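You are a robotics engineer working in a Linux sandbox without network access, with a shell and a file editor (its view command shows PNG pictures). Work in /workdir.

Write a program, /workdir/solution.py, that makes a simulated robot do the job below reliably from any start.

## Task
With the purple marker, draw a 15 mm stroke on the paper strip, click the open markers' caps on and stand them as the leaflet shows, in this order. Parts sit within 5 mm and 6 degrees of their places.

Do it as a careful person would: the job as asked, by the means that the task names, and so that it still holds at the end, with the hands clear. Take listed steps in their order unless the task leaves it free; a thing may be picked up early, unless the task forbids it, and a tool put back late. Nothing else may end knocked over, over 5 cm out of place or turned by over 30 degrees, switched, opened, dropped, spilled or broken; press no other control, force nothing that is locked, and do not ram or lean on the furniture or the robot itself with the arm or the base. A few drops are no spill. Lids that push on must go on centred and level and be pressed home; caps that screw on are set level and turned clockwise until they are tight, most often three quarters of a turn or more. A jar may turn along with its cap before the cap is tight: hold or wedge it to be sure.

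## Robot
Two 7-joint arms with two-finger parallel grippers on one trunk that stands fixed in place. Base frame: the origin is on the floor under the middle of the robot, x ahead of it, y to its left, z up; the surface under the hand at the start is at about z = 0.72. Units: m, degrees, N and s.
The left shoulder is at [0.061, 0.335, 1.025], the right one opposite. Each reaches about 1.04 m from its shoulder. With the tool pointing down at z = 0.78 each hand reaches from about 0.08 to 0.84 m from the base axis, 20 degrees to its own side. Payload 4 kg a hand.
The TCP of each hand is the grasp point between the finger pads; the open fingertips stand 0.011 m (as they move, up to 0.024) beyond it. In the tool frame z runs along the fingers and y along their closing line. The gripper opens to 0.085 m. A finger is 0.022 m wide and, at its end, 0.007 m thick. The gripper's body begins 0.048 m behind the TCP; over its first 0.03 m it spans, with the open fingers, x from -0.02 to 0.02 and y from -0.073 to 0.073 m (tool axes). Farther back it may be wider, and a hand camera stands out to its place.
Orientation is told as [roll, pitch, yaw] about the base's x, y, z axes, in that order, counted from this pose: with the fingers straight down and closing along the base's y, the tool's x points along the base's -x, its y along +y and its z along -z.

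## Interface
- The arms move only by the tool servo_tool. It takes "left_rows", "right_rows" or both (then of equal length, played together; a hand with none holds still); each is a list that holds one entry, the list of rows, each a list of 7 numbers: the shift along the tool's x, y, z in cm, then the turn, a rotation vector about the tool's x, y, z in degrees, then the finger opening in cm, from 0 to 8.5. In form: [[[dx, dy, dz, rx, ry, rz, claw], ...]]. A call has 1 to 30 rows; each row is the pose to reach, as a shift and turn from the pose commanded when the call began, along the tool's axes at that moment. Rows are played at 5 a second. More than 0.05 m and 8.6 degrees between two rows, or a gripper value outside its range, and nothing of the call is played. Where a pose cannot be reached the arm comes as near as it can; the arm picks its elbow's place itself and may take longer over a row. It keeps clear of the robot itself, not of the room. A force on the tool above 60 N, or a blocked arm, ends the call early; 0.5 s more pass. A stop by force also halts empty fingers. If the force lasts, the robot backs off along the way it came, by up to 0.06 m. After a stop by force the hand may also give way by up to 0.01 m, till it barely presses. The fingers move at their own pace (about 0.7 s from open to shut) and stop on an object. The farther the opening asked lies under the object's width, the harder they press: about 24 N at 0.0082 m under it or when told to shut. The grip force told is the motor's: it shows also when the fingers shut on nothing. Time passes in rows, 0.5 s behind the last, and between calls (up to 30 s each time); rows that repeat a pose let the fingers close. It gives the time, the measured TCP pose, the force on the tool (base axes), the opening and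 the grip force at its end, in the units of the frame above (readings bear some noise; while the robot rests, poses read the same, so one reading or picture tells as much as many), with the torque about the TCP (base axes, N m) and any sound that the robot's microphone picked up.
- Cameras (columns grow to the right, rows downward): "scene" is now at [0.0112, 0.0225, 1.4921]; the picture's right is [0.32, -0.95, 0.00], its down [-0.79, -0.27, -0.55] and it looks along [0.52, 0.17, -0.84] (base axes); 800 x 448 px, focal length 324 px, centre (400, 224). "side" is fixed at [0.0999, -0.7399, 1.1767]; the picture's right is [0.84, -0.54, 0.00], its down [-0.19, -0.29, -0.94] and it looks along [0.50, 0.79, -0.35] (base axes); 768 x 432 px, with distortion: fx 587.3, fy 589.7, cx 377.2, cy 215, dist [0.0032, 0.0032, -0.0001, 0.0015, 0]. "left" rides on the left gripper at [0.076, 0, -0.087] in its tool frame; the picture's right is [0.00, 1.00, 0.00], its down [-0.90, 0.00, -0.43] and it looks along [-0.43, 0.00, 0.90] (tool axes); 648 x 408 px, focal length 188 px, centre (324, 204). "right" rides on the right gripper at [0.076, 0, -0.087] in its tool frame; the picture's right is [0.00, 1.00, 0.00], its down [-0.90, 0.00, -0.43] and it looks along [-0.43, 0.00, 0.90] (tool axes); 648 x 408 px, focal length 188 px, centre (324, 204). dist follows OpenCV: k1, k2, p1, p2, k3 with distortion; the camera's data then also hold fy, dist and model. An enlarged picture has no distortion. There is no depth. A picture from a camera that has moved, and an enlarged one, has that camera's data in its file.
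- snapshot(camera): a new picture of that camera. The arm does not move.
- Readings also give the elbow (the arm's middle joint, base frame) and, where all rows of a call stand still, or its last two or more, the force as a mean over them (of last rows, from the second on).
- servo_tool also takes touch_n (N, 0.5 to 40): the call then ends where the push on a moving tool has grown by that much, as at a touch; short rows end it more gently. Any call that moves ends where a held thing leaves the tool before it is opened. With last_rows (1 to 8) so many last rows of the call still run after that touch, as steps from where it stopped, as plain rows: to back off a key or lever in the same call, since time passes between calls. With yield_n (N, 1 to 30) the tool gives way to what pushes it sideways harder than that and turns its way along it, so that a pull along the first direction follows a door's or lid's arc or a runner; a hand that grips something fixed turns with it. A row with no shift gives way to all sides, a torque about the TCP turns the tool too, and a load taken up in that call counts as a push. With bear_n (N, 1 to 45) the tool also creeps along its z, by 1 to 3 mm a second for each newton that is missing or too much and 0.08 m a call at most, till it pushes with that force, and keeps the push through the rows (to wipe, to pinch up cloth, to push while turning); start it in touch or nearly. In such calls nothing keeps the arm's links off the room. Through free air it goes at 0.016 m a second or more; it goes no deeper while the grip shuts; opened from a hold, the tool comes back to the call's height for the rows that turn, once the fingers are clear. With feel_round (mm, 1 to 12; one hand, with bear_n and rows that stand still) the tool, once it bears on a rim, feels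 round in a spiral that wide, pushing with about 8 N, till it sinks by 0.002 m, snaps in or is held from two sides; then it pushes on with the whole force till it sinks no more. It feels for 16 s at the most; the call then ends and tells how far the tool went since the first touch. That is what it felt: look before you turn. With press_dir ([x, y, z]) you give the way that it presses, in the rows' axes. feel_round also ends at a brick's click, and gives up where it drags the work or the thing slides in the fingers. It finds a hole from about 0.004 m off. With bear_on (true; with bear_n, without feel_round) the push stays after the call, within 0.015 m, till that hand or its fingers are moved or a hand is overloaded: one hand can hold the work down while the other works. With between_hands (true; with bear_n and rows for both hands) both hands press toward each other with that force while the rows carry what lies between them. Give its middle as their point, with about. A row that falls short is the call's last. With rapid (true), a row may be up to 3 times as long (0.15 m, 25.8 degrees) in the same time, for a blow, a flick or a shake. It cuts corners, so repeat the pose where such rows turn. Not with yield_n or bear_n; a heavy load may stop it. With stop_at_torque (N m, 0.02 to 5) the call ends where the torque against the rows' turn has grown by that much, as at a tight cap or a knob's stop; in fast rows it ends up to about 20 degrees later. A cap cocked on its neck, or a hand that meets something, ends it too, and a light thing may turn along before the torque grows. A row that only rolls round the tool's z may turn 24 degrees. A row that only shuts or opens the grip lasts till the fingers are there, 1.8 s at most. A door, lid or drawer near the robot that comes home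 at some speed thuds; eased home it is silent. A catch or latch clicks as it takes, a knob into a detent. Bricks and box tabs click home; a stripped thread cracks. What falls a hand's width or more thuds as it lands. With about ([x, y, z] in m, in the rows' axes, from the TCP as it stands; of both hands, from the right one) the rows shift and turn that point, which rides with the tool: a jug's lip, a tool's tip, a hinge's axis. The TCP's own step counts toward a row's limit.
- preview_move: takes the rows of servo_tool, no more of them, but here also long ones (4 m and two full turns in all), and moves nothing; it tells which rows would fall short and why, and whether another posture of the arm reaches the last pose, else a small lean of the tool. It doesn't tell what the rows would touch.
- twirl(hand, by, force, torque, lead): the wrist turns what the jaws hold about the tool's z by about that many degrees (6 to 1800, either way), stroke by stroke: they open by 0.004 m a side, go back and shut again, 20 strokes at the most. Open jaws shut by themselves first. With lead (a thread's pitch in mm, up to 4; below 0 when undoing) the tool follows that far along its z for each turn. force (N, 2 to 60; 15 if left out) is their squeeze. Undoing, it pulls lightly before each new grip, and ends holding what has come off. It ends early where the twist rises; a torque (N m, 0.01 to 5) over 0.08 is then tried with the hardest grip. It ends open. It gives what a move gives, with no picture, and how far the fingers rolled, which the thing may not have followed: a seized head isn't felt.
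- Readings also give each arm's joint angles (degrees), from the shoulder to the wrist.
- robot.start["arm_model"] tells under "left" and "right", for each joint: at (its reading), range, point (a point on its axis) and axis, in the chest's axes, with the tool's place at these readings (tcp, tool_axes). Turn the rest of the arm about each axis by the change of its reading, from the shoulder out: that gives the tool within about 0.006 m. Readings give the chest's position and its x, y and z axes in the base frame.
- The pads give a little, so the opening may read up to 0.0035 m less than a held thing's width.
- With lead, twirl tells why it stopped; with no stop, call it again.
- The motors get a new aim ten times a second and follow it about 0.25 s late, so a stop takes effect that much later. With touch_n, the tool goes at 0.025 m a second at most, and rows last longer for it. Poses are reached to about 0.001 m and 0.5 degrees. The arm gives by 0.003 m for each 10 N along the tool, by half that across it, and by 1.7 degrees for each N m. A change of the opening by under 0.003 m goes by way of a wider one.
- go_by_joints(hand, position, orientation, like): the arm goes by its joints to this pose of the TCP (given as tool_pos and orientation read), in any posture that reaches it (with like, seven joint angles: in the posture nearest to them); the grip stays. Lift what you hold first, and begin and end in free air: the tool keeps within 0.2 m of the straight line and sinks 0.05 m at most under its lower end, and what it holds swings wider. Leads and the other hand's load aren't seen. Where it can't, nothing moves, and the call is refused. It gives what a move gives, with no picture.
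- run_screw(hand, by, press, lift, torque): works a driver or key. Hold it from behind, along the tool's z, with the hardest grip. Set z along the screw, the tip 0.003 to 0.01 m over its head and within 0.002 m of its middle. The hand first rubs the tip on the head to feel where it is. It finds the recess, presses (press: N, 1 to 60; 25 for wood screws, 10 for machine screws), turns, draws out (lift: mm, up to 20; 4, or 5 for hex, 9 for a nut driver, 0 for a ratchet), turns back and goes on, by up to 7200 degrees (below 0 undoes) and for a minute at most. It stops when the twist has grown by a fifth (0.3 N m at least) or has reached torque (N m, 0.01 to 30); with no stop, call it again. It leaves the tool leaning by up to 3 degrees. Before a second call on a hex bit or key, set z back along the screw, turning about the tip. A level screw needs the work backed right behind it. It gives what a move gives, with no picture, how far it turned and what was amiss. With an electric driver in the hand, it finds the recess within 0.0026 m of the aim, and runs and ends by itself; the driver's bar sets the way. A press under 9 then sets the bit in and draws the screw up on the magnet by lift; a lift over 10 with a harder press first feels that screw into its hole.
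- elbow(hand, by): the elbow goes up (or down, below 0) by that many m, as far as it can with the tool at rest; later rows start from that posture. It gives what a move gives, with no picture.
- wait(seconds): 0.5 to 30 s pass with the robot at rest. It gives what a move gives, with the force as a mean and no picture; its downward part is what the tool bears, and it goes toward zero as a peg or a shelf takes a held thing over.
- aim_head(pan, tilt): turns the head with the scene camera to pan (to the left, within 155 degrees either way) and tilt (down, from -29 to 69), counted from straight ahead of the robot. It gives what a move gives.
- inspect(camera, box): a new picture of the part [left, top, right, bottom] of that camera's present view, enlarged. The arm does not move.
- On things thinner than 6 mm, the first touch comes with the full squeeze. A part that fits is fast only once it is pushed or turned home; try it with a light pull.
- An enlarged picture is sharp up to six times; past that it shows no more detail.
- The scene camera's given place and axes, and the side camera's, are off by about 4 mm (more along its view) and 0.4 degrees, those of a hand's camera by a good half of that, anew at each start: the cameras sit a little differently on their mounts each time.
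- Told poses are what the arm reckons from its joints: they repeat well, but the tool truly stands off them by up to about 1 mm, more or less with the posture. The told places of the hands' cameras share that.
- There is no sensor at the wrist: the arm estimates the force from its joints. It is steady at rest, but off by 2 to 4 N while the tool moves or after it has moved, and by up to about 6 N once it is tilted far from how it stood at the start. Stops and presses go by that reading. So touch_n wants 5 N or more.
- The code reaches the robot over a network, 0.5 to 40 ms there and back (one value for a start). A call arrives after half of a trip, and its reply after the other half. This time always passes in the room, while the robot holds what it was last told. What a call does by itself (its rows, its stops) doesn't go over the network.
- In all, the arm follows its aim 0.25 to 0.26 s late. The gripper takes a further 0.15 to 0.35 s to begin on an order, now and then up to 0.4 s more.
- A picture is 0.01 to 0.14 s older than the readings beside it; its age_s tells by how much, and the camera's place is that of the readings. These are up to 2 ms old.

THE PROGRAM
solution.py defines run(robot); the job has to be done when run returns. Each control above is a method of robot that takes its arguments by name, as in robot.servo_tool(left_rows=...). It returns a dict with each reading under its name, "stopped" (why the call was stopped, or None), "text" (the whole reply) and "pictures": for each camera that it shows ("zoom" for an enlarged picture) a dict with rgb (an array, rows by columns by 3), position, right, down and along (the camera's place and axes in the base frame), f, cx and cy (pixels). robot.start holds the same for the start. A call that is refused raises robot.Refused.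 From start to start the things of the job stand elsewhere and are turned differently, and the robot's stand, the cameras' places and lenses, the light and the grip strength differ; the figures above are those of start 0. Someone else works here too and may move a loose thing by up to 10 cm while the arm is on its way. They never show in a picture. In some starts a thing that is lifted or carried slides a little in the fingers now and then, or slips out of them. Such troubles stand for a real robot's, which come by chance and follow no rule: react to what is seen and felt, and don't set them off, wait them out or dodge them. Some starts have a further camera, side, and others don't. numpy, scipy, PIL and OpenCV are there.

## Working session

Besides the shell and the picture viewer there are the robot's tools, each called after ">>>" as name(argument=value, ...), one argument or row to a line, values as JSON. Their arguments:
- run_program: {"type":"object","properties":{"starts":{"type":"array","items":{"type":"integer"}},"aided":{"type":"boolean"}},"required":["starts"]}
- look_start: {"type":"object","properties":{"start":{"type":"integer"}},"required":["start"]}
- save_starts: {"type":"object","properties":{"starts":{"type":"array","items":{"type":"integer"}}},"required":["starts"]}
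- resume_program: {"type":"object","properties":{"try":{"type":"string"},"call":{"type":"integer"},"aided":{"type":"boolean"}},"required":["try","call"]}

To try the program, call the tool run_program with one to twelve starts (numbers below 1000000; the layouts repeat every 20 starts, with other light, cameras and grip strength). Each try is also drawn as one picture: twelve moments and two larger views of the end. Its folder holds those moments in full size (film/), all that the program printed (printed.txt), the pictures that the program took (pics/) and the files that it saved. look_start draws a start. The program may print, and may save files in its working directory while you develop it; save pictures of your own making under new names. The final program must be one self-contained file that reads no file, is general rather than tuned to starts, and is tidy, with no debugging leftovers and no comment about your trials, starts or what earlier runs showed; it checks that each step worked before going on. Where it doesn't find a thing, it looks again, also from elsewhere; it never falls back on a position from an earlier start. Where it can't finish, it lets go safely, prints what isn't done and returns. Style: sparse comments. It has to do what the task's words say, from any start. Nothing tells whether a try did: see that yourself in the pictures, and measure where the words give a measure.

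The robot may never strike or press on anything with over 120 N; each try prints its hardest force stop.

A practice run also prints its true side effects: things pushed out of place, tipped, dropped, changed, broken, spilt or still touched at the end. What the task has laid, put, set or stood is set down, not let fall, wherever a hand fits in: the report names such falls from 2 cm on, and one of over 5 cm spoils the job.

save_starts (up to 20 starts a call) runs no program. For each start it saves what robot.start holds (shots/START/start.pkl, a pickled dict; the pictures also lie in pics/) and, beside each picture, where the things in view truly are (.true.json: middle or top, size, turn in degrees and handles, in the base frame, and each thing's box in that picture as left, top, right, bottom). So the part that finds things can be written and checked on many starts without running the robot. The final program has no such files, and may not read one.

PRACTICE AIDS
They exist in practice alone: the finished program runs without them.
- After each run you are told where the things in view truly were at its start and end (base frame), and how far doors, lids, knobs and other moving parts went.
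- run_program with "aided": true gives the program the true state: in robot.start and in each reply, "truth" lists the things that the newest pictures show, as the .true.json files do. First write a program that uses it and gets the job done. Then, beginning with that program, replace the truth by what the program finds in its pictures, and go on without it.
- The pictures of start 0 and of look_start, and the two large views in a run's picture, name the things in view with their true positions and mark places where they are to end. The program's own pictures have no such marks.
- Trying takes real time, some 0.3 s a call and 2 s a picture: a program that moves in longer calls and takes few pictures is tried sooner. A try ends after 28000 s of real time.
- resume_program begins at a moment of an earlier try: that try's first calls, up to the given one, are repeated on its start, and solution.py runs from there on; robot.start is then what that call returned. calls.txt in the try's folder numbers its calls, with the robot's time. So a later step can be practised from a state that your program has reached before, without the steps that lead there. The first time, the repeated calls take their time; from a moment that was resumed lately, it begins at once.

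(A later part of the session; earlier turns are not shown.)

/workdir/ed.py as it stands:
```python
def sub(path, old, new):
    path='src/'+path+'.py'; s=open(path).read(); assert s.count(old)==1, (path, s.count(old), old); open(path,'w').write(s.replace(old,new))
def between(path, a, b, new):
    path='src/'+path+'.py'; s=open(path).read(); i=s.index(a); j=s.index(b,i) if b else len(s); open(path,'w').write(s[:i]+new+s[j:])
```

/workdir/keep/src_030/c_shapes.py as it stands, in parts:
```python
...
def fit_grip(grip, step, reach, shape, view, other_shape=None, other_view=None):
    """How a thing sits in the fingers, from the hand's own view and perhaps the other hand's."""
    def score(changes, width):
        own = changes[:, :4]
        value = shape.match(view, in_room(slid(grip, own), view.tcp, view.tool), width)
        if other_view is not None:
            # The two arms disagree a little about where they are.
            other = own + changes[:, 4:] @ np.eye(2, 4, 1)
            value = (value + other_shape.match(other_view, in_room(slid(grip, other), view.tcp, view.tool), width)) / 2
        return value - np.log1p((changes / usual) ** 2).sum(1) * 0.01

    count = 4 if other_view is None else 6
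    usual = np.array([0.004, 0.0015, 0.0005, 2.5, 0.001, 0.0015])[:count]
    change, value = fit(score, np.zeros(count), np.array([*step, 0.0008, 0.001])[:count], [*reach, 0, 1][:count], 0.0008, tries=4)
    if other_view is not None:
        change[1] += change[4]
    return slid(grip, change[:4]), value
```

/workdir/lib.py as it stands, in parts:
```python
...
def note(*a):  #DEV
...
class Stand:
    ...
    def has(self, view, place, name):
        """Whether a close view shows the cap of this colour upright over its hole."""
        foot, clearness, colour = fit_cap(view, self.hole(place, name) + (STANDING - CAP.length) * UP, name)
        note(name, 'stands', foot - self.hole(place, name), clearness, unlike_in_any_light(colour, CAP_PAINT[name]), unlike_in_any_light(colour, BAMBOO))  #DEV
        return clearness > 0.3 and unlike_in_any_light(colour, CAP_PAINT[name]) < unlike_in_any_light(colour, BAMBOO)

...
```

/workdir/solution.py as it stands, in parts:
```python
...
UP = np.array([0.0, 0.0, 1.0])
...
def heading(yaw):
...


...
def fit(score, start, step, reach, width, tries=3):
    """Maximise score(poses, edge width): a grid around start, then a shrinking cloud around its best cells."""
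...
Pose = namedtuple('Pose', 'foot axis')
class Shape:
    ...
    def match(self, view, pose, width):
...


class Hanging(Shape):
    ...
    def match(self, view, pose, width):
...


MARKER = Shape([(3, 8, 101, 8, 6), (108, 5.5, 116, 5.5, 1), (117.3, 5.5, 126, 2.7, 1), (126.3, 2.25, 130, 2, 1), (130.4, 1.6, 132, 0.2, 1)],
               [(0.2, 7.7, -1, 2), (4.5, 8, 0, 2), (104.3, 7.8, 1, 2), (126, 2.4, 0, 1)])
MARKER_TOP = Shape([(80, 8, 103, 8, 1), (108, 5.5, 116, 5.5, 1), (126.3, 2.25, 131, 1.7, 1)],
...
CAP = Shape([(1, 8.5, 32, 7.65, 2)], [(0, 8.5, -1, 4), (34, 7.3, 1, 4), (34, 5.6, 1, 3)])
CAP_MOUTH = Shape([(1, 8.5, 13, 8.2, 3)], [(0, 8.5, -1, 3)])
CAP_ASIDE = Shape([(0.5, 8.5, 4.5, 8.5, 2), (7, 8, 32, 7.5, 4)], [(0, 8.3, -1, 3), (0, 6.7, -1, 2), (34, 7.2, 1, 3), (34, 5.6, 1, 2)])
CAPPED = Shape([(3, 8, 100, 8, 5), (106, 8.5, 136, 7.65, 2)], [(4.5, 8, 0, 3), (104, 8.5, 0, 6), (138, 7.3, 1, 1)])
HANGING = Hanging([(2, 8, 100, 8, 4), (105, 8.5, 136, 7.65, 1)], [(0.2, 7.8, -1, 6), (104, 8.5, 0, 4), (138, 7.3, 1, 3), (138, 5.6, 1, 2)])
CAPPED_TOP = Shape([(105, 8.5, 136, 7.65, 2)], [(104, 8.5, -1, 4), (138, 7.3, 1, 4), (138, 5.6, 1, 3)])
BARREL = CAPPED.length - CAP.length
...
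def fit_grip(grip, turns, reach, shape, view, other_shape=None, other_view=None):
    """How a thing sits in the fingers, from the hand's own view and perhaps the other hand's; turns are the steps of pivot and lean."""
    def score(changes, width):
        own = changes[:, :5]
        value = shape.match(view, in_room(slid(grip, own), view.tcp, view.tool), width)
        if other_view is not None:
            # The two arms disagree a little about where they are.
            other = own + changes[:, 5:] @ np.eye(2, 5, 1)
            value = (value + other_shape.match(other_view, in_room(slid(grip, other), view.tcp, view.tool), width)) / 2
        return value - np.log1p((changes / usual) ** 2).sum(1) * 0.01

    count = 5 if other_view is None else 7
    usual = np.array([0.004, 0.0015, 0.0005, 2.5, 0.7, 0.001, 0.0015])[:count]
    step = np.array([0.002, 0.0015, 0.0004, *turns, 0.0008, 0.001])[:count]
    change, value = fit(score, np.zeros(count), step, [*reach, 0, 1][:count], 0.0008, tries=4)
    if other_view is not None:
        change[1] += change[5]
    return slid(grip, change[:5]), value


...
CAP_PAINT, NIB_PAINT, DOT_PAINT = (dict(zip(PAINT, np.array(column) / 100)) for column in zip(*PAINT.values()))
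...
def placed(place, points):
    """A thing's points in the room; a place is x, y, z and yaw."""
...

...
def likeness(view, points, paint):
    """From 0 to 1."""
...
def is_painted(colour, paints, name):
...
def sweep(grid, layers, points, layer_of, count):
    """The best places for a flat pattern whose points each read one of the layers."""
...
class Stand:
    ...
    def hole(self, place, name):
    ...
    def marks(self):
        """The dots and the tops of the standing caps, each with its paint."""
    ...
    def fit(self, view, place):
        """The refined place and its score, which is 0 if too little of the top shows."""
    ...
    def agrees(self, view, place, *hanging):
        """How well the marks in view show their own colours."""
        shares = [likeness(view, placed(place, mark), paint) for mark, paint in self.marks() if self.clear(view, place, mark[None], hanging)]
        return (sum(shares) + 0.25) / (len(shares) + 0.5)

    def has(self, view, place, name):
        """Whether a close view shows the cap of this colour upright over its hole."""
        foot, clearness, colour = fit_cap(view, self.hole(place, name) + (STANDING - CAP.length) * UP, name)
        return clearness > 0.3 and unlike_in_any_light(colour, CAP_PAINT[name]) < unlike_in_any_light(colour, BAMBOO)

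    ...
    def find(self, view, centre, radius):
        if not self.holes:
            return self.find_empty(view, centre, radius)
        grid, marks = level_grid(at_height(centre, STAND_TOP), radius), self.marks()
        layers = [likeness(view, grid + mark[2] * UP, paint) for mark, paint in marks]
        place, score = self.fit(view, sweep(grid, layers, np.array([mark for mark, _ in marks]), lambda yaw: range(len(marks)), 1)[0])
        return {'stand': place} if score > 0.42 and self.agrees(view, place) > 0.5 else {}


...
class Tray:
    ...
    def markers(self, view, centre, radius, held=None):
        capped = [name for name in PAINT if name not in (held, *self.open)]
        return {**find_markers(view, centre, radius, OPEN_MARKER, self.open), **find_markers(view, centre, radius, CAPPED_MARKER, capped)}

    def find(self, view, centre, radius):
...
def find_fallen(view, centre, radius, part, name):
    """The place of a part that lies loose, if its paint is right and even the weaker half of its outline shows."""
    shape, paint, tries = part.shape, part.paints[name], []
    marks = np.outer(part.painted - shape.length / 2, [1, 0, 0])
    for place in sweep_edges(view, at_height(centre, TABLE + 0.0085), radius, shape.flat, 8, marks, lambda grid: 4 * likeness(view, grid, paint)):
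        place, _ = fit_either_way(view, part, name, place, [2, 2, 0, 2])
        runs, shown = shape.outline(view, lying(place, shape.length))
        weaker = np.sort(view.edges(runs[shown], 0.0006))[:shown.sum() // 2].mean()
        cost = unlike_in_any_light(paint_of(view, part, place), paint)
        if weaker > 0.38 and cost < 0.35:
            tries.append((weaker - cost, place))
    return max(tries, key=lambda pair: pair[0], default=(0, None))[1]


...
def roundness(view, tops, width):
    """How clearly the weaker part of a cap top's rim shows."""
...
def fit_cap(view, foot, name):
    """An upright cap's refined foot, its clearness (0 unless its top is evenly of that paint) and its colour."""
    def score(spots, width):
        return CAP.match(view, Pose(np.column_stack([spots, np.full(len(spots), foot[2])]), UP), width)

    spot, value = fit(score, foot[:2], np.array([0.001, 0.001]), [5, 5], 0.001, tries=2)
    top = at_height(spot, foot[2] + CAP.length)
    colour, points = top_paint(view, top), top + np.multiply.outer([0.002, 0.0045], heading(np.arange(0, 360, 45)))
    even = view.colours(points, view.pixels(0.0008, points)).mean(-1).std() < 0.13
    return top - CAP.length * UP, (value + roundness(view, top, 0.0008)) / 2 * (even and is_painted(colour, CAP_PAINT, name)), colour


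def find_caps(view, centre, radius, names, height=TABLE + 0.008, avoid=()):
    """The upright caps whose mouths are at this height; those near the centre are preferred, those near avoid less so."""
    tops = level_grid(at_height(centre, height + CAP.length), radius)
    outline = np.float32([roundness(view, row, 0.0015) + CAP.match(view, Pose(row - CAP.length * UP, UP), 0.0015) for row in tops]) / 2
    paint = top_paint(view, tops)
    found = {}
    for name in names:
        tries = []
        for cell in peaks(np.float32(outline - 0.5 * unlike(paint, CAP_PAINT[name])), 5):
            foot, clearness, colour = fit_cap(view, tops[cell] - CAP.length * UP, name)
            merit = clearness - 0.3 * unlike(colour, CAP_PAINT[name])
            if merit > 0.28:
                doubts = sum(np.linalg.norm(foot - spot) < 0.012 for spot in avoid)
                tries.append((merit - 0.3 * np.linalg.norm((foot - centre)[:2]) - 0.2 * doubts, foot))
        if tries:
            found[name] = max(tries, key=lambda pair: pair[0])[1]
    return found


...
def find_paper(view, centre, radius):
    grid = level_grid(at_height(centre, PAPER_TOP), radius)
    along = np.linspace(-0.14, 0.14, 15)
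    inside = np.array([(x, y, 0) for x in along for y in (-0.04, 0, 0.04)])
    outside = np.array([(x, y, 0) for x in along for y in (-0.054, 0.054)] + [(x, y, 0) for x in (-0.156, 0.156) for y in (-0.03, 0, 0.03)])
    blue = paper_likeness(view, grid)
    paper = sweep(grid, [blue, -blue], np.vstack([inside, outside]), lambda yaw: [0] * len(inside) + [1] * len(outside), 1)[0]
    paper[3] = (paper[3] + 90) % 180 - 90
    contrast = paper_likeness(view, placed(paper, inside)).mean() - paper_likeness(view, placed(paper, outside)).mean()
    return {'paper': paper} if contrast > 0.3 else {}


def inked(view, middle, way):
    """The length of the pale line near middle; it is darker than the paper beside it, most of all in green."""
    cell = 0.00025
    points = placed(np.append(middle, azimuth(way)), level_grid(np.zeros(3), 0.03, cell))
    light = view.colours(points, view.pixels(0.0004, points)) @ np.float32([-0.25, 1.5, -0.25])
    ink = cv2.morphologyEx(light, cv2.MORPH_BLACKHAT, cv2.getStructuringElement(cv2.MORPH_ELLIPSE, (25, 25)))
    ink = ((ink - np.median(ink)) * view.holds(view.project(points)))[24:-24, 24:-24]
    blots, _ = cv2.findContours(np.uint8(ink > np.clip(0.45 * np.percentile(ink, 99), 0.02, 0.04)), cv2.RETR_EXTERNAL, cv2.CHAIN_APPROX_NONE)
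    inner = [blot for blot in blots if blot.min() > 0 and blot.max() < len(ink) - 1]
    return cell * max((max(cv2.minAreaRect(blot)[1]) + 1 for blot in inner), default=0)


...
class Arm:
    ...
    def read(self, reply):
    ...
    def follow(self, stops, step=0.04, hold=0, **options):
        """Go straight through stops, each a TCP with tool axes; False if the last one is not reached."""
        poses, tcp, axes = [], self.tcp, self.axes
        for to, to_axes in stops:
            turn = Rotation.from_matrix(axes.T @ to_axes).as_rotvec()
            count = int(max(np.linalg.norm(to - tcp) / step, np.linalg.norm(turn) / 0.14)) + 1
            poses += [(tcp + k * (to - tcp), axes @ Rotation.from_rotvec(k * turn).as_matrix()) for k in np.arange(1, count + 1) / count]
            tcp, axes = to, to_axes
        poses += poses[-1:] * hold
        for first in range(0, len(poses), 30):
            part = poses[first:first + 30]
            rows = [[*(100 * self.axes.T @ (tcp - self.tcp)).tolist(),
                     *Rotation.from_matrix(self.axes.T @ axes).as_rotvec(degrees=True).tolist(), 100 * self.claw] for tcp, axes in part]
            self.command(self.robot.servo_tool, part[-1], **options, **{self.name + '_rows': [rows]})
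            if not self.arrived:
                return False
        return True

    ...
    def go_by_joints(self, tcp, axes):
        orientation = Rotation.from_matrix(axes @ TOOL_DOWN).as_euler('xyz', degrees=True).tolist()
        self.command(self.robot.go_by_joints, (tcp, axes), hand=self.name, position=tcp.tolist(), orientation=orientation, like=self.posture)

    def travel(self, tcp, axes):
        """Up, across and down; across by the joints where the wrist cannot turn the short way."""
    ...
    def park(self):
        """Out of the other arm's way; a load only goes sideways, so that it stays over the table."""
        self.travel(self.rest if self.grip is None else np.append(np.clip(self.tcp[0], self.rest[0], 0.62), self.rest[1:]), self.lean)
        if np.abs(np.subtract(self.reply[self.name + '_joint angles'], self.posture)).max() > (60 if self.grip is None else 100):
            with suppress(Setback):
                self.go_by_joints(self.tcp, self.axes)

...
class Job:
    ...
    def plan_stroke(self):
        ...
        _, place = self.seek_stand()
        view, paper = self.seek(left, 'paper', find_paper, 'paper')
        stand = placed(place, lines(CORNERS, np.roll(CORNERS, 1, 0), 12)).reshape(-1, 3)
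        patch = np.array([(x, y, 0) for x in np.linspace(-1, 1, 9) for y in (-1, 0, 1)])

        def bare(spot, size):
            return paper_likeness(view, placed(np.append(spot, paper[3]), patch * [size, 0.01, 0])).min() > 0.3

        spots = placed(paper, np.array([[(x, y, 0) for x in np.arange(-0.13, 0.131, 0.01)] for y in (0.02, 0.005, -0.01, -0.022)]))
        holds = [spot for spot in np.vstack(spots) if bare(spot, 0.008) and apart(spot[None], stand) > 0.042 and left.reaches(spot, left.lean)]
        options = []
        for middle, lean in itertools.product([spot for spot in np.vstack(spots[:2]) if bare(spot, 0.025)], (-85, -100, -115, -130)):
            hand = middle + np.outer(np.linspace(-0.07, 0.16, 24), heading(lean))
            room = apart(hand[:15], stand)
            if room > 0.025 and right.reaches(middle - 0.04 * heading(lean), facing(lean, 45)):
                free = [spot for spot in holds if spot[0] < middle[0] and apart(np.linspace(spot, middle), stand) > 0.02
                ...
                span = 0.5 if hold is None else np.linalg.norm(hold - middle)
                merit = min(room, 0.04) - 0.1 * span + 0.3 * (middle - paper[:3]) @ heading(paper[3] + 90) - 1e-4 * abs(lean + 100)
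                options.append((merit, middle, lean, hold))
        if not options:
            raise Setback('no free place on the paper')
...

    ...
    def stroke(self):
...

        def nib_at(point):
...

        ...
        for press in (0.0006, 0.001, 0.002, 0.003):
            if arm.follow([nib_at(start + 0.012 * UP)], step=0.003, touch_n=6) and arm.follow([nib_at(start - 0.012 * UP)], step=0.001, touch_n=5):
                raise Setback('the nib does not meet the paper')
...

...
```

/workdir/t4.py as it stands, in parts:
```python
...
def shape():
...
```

```bash
cd /workdir && python3 - <<'E'
from ed import *
sub('c_shapes',"(117.3, 5.5, 126, 2.7, 1), (126.3, 2.25, 130, 2, 1), (130.4","(117.3, 5.5, 126, 2.7, 1),\n                (126.3, 2.25, 130, 2, 1), (130.4")
sub('c_shapes',"(7, 8, 32, 7.5, 4)], [(0, 8.3","(7, 8, 32, 7.5, 4)],\n                  [(0, 8.3")
sub('c_shapes',"(105, 8.5, 136, 7.65, 1)], [(0.2, 7.8","(105, 8.5, 136, 7.65, 1)],\n                  [(0.2, 7.8")
sub('c_shapes','''perhaps the other hand's; turns are the steps of pivot and lean."""''','''perhaps the other hand's.

    turns are the steps of pivot and lean; reach counts the steps that are searched for each way to slide.
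    """''')
sub('d_find',"shares = [likeness(view, placed(place, mark), paint) for mark, paint in self.marks() if","shares = [likeness(view, placed(place, mark), paint)\n                  for mark, paint in self.marks() if")
sub('d_find',"        place, score = self.fit(view, sweep(grid, layers, np.array([mark for mark, _ in marks]), lambda yaw: range(len(marks)), 1)[0])",
"        rough = sweep(grid, layers, np.array([mark for mark, _ in marks]), lambda yaw: range(len(marks)), 1)[0]\n        place, score = self.fit(view, rough)")
sub('d_find',"OPEN_MARKER, self.open), **find_markers","OPEN_MARKER, self.open),\n                **find_markers")
sub('d_find',"radius, shape.flat, 8, marks, lambda grid","radius, shape.flat, 8,\n                             marks, lambda grid")
sub('d_find',"    return top - CAP.length * UP, (value + roundness(view, top, 0.0008)) / 2 * (even and is_painted(colour, CAP_PAINT, name)), colour",
"    clearness = (value + roundness(view, top, 0.0008)) / 2 if even and is_painted(colour, CAP_PAINT, name) else 0\n    return top - CAP.length * UP, clearness, colour")
sub('d_find',"    outline = np.float32([roundness(view, row, 0.0015) + CAP.match(view, Pose(row - CAP.length * UP, UP), 0.0015) for row in tops]) / 2",
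"    outline = np.float32([roundness(view, row, 0.0015) + CAP.match(view, Pose(row - CAP.length * UP, UP), 0.0015)\n                          for row in tops]) / 2")
sub('d_find',"for y in (-0.054, 0.054)] + [(x, y, 0)","for y in (-0.054, 0.054)]\n                       + [(x, y, 0)")
sub('d_find',"    blots, _ = cv2.findContours(np.uint8(ink > np.clip(0.45 * np.percentile(ink, 99), 0.02, 0.04)), cv2.RETR_EXTERNAL",
"    least = np.clip(0.45 * np.percentile(ink, 99), 0.02, 0.04)\n    blots, _ = cv2.findContours(np.uint8(ink > least), cv2.RETR_EXTERNAL")
sub('d_find',"        foot, clearness, colour = fit_cap(view, self.hole(place, name) +","        _, clearness, colour = fit_cap(view, self.hole(place, name) +")
sub('d_find',"note(name, 'stands', foot - self","note(name, 'stands', _ - self")
sub('f_arm',".as_matrix()) for k in np.arange(1, count + 1) / count]",".as_matrix())\n                      for k in np.arange(1, count + 1) / count]")
sub('f_arm',"100 * self.claw] for tcp, axes in part]","100 * self.claw]\n                    for tcp, axes in part]")
sub('f_arm',"(tcp, axes), hand=self.name, position","(tcp, axes),\n                     hand=self.name, position")
sub('f_arm',"        self.travel(self.rest if self.grip is None else np.append(np.clip(self.tcp[0], self.rest[0], 0.62), self.rest[1:]), self.lean)",
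"        aside = np.append(np.clip(self.tcp[0], self.rest[0], 0.62), self.rest[1:])\n        self.travel(self.rest if self.grip is None else aside, self.lean)")
sub('g_job',"        spots = placed(paper, np.array([[(x, y, 0) for x in np.arange(-0.13, 0.131, 0.01)] for y in (0.02, 0.005, -0.01, -0.022)]))",
"        along = np.arange(-0.13, 0.131, 0.01)\n        spots = placed(paper, np.array([[(x, y, 0) for x in along] for y in (0.02, 0.005, -0.01, -0.022)]))")
sub('g_job',"for spot in np.vstack(spots) if bare(spot, 0.008)","for spot in np.vstack(spots)\n                 if bare(spot, 0.008)")
sub('g_job',"        options = []\n        for middle, lean in itertools.product([spot for spot in np.vstack(spots[:2]) if bare(spot, 0.025)], (-85",
"        middles = [spot for spot in np.vstack(spots[:2]) if bare(spot, 0.025)]\n        options = []\n        for middle, lean in itertools.product(middles, (-85")
sub('g_job',"                merit = min(room, 0.04) - 0.1 * span + 0.3 * (middle - paper[:3]) @ heading(paper[3] + 90) - 1e-4 * abs(lean + 100)",
"                leftward = (middle - paper[:3]) @ heading(paper[3] + 90)\n                merit = min(room, 0.04) - 0.1 * span + 0.3 * leftward - 1e-4 * abs(lean + 100)")
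sub('g_job',"            if arm.follow([nib_at(start + 0.012 * UP)], step=0.003, touch_n=6) and arm.follow([nib_at(start - 0.012 * UP)], step=0.001, touch_n=5):",
"            if (arm.follow([nib_at(start + 0.012 * UP)], step=0.003, touch_n=6)\n                    and arm.follow([nib_at(start - 0.012 * UP)], step=0.001, touch_n=5)):")
E
python3 strip.py; sed -n 150,300p solution.py
```

```text
unused {'__init__', '_'}
undefined set()
1254 lines; []
        depth = (np.reshape(points, (-1, 3))[::7] - self.origin) @ self.axes[:, 2]
        return length * self.f / max(float(depth.mean()), 0.03)

    def edges(self, runs, width):
        """How clearly each run lies on an edge of the picture, from 0 to 1."""
        pixels = max(self.pixels(width, runs), 1.0)
        uv = self.project(runs)
        middle = (uv[..., 1:, :] + uv[..., :-1, :]) / 2
        across = unit(np.diff(uv, axis=-2))[..., ::-1] * np.float32([pixels, -pixels])
        step = (self.pick(middle + across, 0.6 * pixels) - self.pick(middle - across, 0.6 * pixels)).mean(-2)
        step = np.linalg.norm(step, axis=-1)
        return step / (step + 0.35) * self.holds(middle[..., 1, :])


def fit_mount(view, gap):
    """The camera's true shift on its mount, from a view of the edges of its own open pads."""
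    long = np.array([[(11, 1.3, -25), (11, 1.3, 5)], [(11, 6.5, -25), (11, 6.5, 5)],
                     [(-11, 0, -25), (-11, 0, 5)], [(-7, 0, 11), (7, 0, 11)]])
    short = np.array([[(10, 1.5, 9), (10, 6, 9)], [(11, 2, -26.4), (11, 6, -26.4)]])
    pad = np.vstack([lines(long[:, 0], long[:, 1], 4), lines(short[:, 0], short[:, 1], 3)]) / 1000 + [0, gap / 2, 0]
    runs = view.tcp + np.vstack([pad, pad * [1, -1, 1]]) @ view.tool.T

    def score(shifts, width):
        return view.edges(runs - (shifts @ view.axes.T)[:, None, None], width).mean(-1)

    return fit(score, np.zeros(3), [0.001, 0.001, 0.0015], [7, 7, 7], 0.0007)


Pose = namedtuple('Pose', 'foot axis')


class Shape:
    """A round thing's outline, in mm from its foot along its axis.

    sides: (from, radius, to, radius, pieces); rims: (at, radius, the way its face looks or 0, pieces).
    """

    def __init__(self, sides, rims):
        runs, looks = [], []
        for s0, r0, s1, r1, pieces in sides:
            runs += list(lines([(s0, r0, 0), (s0, -r0, 0)], [(s1, r1, 0), (s1, -r1, 0)], pieces))
            looks += [0] * 2 * pieces
        for s, r, face, pieces in rims:
            runs += list(arcs((s, 0, 0), (0, r, 0), (0, 0, r), 0, 180 + 180 * abs(face), pieces * (1 + abs(face))))
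            looks += [0] * pieces + [face] * pieces * abs(face)
        self.runs, self.looks = np.array(runs) / 1000, np.array(looks)
        self.length = self.runs[..., 0].max()
        self.flat = self.runs * [1, 1, 0] - [self.length / 2, 0, 0]

    def outline(self, view, pose):
        """The runs as this view would see them, and which of them face it."""
        eye = view.origin - pose.foot
        side = unit(np.cross(eye, pose.axis))
        frame = np.stack([np.broadcast_to(pose.axis, side.shape), side, np.cross(pose.axis, side)], -2)
        runs = (self.runs.reshape(-1, 3) @ frame).reshape(frame.shape[:-2] + self.runs.shape) + pose.foot[..., None, None, :]
        return runs, self.looks * (np.sum(eye * pose.axis, -1)[..., None] - self.runs[:, 0, 0]) >= 0

    def match(self, view, pose, width):
        runs, shown = self.outline(view, pose)
        return (view.edges(runs, width) * shown).sum(-1) / shown.sum(-1)


class Hanging(Shape):
    """Seen from above, a white barrel's foot is the one edge with much more blue inside than outside."""

    def match(self, view, pose, width):
        rim = pose.foot + 0.008 * np.cross(pose.axis, unit(np.cross(view.origin - pose.foot, pose.axis)))
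        rise = view.colours(rim + 0.004 * pose.axis, 2) - view.colours(rim - 0.004 * pose.axis, 2)
        return super().match(view, pose, width) + 0.1 * (np.tanh(rise[..., 2] / 0.25) - 1)


MARKER = Shape([(3, 8, 101, 8, 6), (108, 5.5, 116, 5.5, 1), (117.3, 5.5, 126, 2.7, 1),
                (126.3, 2.25, 130, 2, 1), (130.4, 1.6, 132, 0.2, 1)],
               [(0.2, 7.7, -1, 2), (4.5, 8, 0, 2), (104.3, 7.8, 1, 2), (126, 2.4, 0, 1)])
MARKER_TOP = Shape([(80, 8, 103, 8, 1), (108, 5.5, 116, 5.5, 1), (126.3, 2.25, 131, 1.7, 1)],
                   [(104, 7.9, 1, 4), (116, 5.5, 1, 3), (126, 2.3, 0, 2)])
CAP = Shape([(1, 8.5, 32, 7.65, 2)], [(0, 8.5, -1, 4), (34, 7.3, 1, 4), (34, 5.6, 1, 3)])
CAP_MOUTH = Shape([(1, 8.5, 13, 8.2, 3)], [(0, 8.5, -1, 3)])
CAP_ASIDE = Shape([(0.5, 8.5, 4.5, 8.5, 2), (7, 8, 32, 7.5, 4)],
                  [(0, 8.3, -1, 3), (0, 6.7, -1, 2), (34, 7.2, 1, 3), (34, 5.6, 1, 2)])
CAPPED = Shape([(3, 8, 100, 8, 5), (106, 8.5, 136, 7.65, 2)], [(4.5, 8, 0, 3), (104, 8.5, 0, 6), (138, 7.3, 1, 1)])
HANGING = Hanging([(2, 8, 100, 8, 4), (105, 8.5, 136, 7.65, 1)],
                  [(0.2, 7.8, -1, 6), (104, 8.5, 0, 4), (138, 7.3, 1, 3), (138, 5.6, 1, 2)])
CAPPED_TOP = Shape([(105, 8.5, 136, 7.65, 2)], [(104, 8.5, -1, 4), (138, 7.3, 1, 4), (138, 5.6, 1, 3)])
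BARREL = CAPPED.length - CAP.length
PADS, FINGERTIPS = np.array([0, 0, 0.014]), np.array([0, 0, 0.024])


def in_room(grip, tcp, axes):
    return Pose(tcp + grip.foot @ axes.T, grip.axis @ axes.T)


def slid(grip, change):
    """The grip after a slide along the axis, across it and toward a pad, a pivot between the pads and a lean toward one."""
    along, across, aside, pivot, lean = np.moveaxis(change, -1, 0)[..., None]
    y, cos, sin = np.array([0.0, 1.0, 0.0]), np.cos(np.radians(pivot)), np.sin(np.radians(pivot))
    axis, lever = (v * cos + np.cross(y, v) * sin for v in (grip.axis, grip.foot - PADS))
    aside = aside + np.radians(lean) * ((grip.foot - PADS) @ grip.axis)
    return Pose(PADS + lever + along * axis + across * np.cross(y, axis) + aside * y, unit(axis + np.radians(lean) * y))


def fit_grip(grip, turns, reach, shape, view, other_shape=None, other_view=None):
    """How a thing sits in the fingers, from the hand's own view and perhaps the other hand's.

    turns are the steps of pivot and lean; reach counts the steps that are searched for each way to slide.
    """
    def score(changes, width):
        own = changes[:, :5]
        value = shape.match(view, in_room(slid(grip, own), view.tcp, view.tool), width)
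        if other_view is not None:
            # The two arms disagree a little about where they are.
            other = own + changes[:, 5:] @ np.eye(2, 5, 1)
            value = (value + other_shape.match(other_view, in_room(slid(grip, other), view.tcp, view.tool), width)) / 2
        return value - np.log1p((changes / usual) ** 2).sum(1) * 0.01

    count = 5 if other_view is None else 7
    usual = np.array([0.004, 0.0015, 0.0005, 2.5, 0.7, 0.001, 0.0015])[:count]
    step = np.array([0.002, 0.0015, 0.0004, *turns, 0.0008, 0.001])[:count]
    change, value = fit(score, np.zeros(count), step, [*reach, 0, 1][:count], 0.0008, tries=4)
    if other_view is not None:
        change[1] += change[5]
    return slid(grip, change[:5]), value


CELL = 0.002
# Cap, nib and dot, in percent of white.
PAINT = {'purple': [(37, 21, 62), (30, 18, 48), (39, 24, 64)], 'yellow': [(92, 75, 6), (81, 66, 14), (87, 71, 15)],
         'orange': [(77, 33, 6), (55, 24, 9), (90, 39, 16)], 'pink': [(100, 53, 75), (73, 31, 50), (88, 35, 58)],
         'lime': [(42, 72, 18), (15, 37, 23), (42, 71, 21)], 'teal': [(14, 59, 64), (10, 35, 36), (17, 59, 63)],
         'brown': [(31, 18, 10), (28, 18, 14), (39, 25, 19)], 'grey': [(51, 52, 55), (38, 39, 41), (52, 53, 56)]}
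CAP_PAINT, NIB_PAINT, DOT_PAINT = (dict(zip(PAINT, np.array(column) / 100)) for column in zip(*PAINT.values()))
BAMBOO = np.array([0.8, 0.64, 0.43])

# What may have to be picked up lying: where it is painted (along it, at what radius) and where it is gripped.
Part = namedtuple('Part', 'name shape paints painted radius held_at')
OPEN_MARKER = Part('marker', MARKER, NIB_PAINT, np.array([0.1285]), 0.001, 0.058)
LOOSE_CAP = Part('cap', CAP_ASIDE, CAP_PAINT, np.array([0.008, 0.017, 0.026]), 0.008, 0.022)
CAPPED_MARKER = Part('capped marker', CAPPED, CAP_PAINT, BARREL + LOOSE_CAP.painted, 0.008, OPEN_MARKER.held_at)

HOLES = np.array([(x, y, 0) for y in (29, -17) for x in (63, 21, -21, -63)]) / 1000
DOTS = HOLES - [0, 0.0185, 0]
CORNERS = np.array([(92, 48, 0), (-92, 48, 0), (-92, -48, 0), (92, -48, 0)]) / 1000
STAND_TOP, PAPER_TOP = TABLE + 0.0465, TABLE + 0.001
HOLE_DEPTH = 0.0385
STANDING = CAPPED.length - HOLE_DEPTH
STAND_EDGES = np.vstack([*arcs(DOTS, (0.0055, 0, 0), (0, 0.0055, 0), pieces=4),
                         *arcs(HOLES - 0.0014 * UP, (0.0085, 0, 0), (0, 0.0085, 0), pieces=4),
                         lines(CORNERS, np.roll(CORNERS, 1, 0), 4)])


def placed(place, points):
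```

```bash
cd /workdir && ls && cp -r src keep/src_032 2>/dev/null; python3 strip.py && wc -l solution.py && python3 -c "import ast;ast.parse(open('solution.py').read())"
```

```text
__pycache__
aided1.py
aided2.py
an1.py
base.py
blind.py
body.py
build.sh
cal.py
d8.py
dd.py
dr.py
drawonly.py
drops.py
ed.py
exp.py
faults.py
keep
lg.py
lib.py
mkf.py
p1.txt
pics
runs
rv.py
shots
show.py
solution.py
spy.py
src
start0
strip.py
t10.py
t11.py
t12.py
t13.py
t14.py
t15.py
t16.py
t17.py
t18.py
t19.py
t2.py
t20.py
t21.py
t22.py
t23.py
t24.py
t25.py
t26.py
t27.py
t28.py
t29.py
t3.py
t30.py
t31.py
t32.py
t33.py
t34.py
t35.py
t36.py
t37.py
t38.py
t39.py
t4.py
t40.py
t41.py
t42.py
t43.py
t44.py
t45.py
t46.py
t47.py
t48.py
t49.py
t5.py
t50.py
t51.py
t52.py
t53.py
t54.py
t55.py
t56.py
t57.py
t58.py
t6.py
t7.py
t8.py
t9.py
t_mount.py
t_ov.py
tmp
tools.py
tr.py
vw.py
unused {'_', '__init__'}
undefined set()
1254 lines; []
1253 solution.py
```

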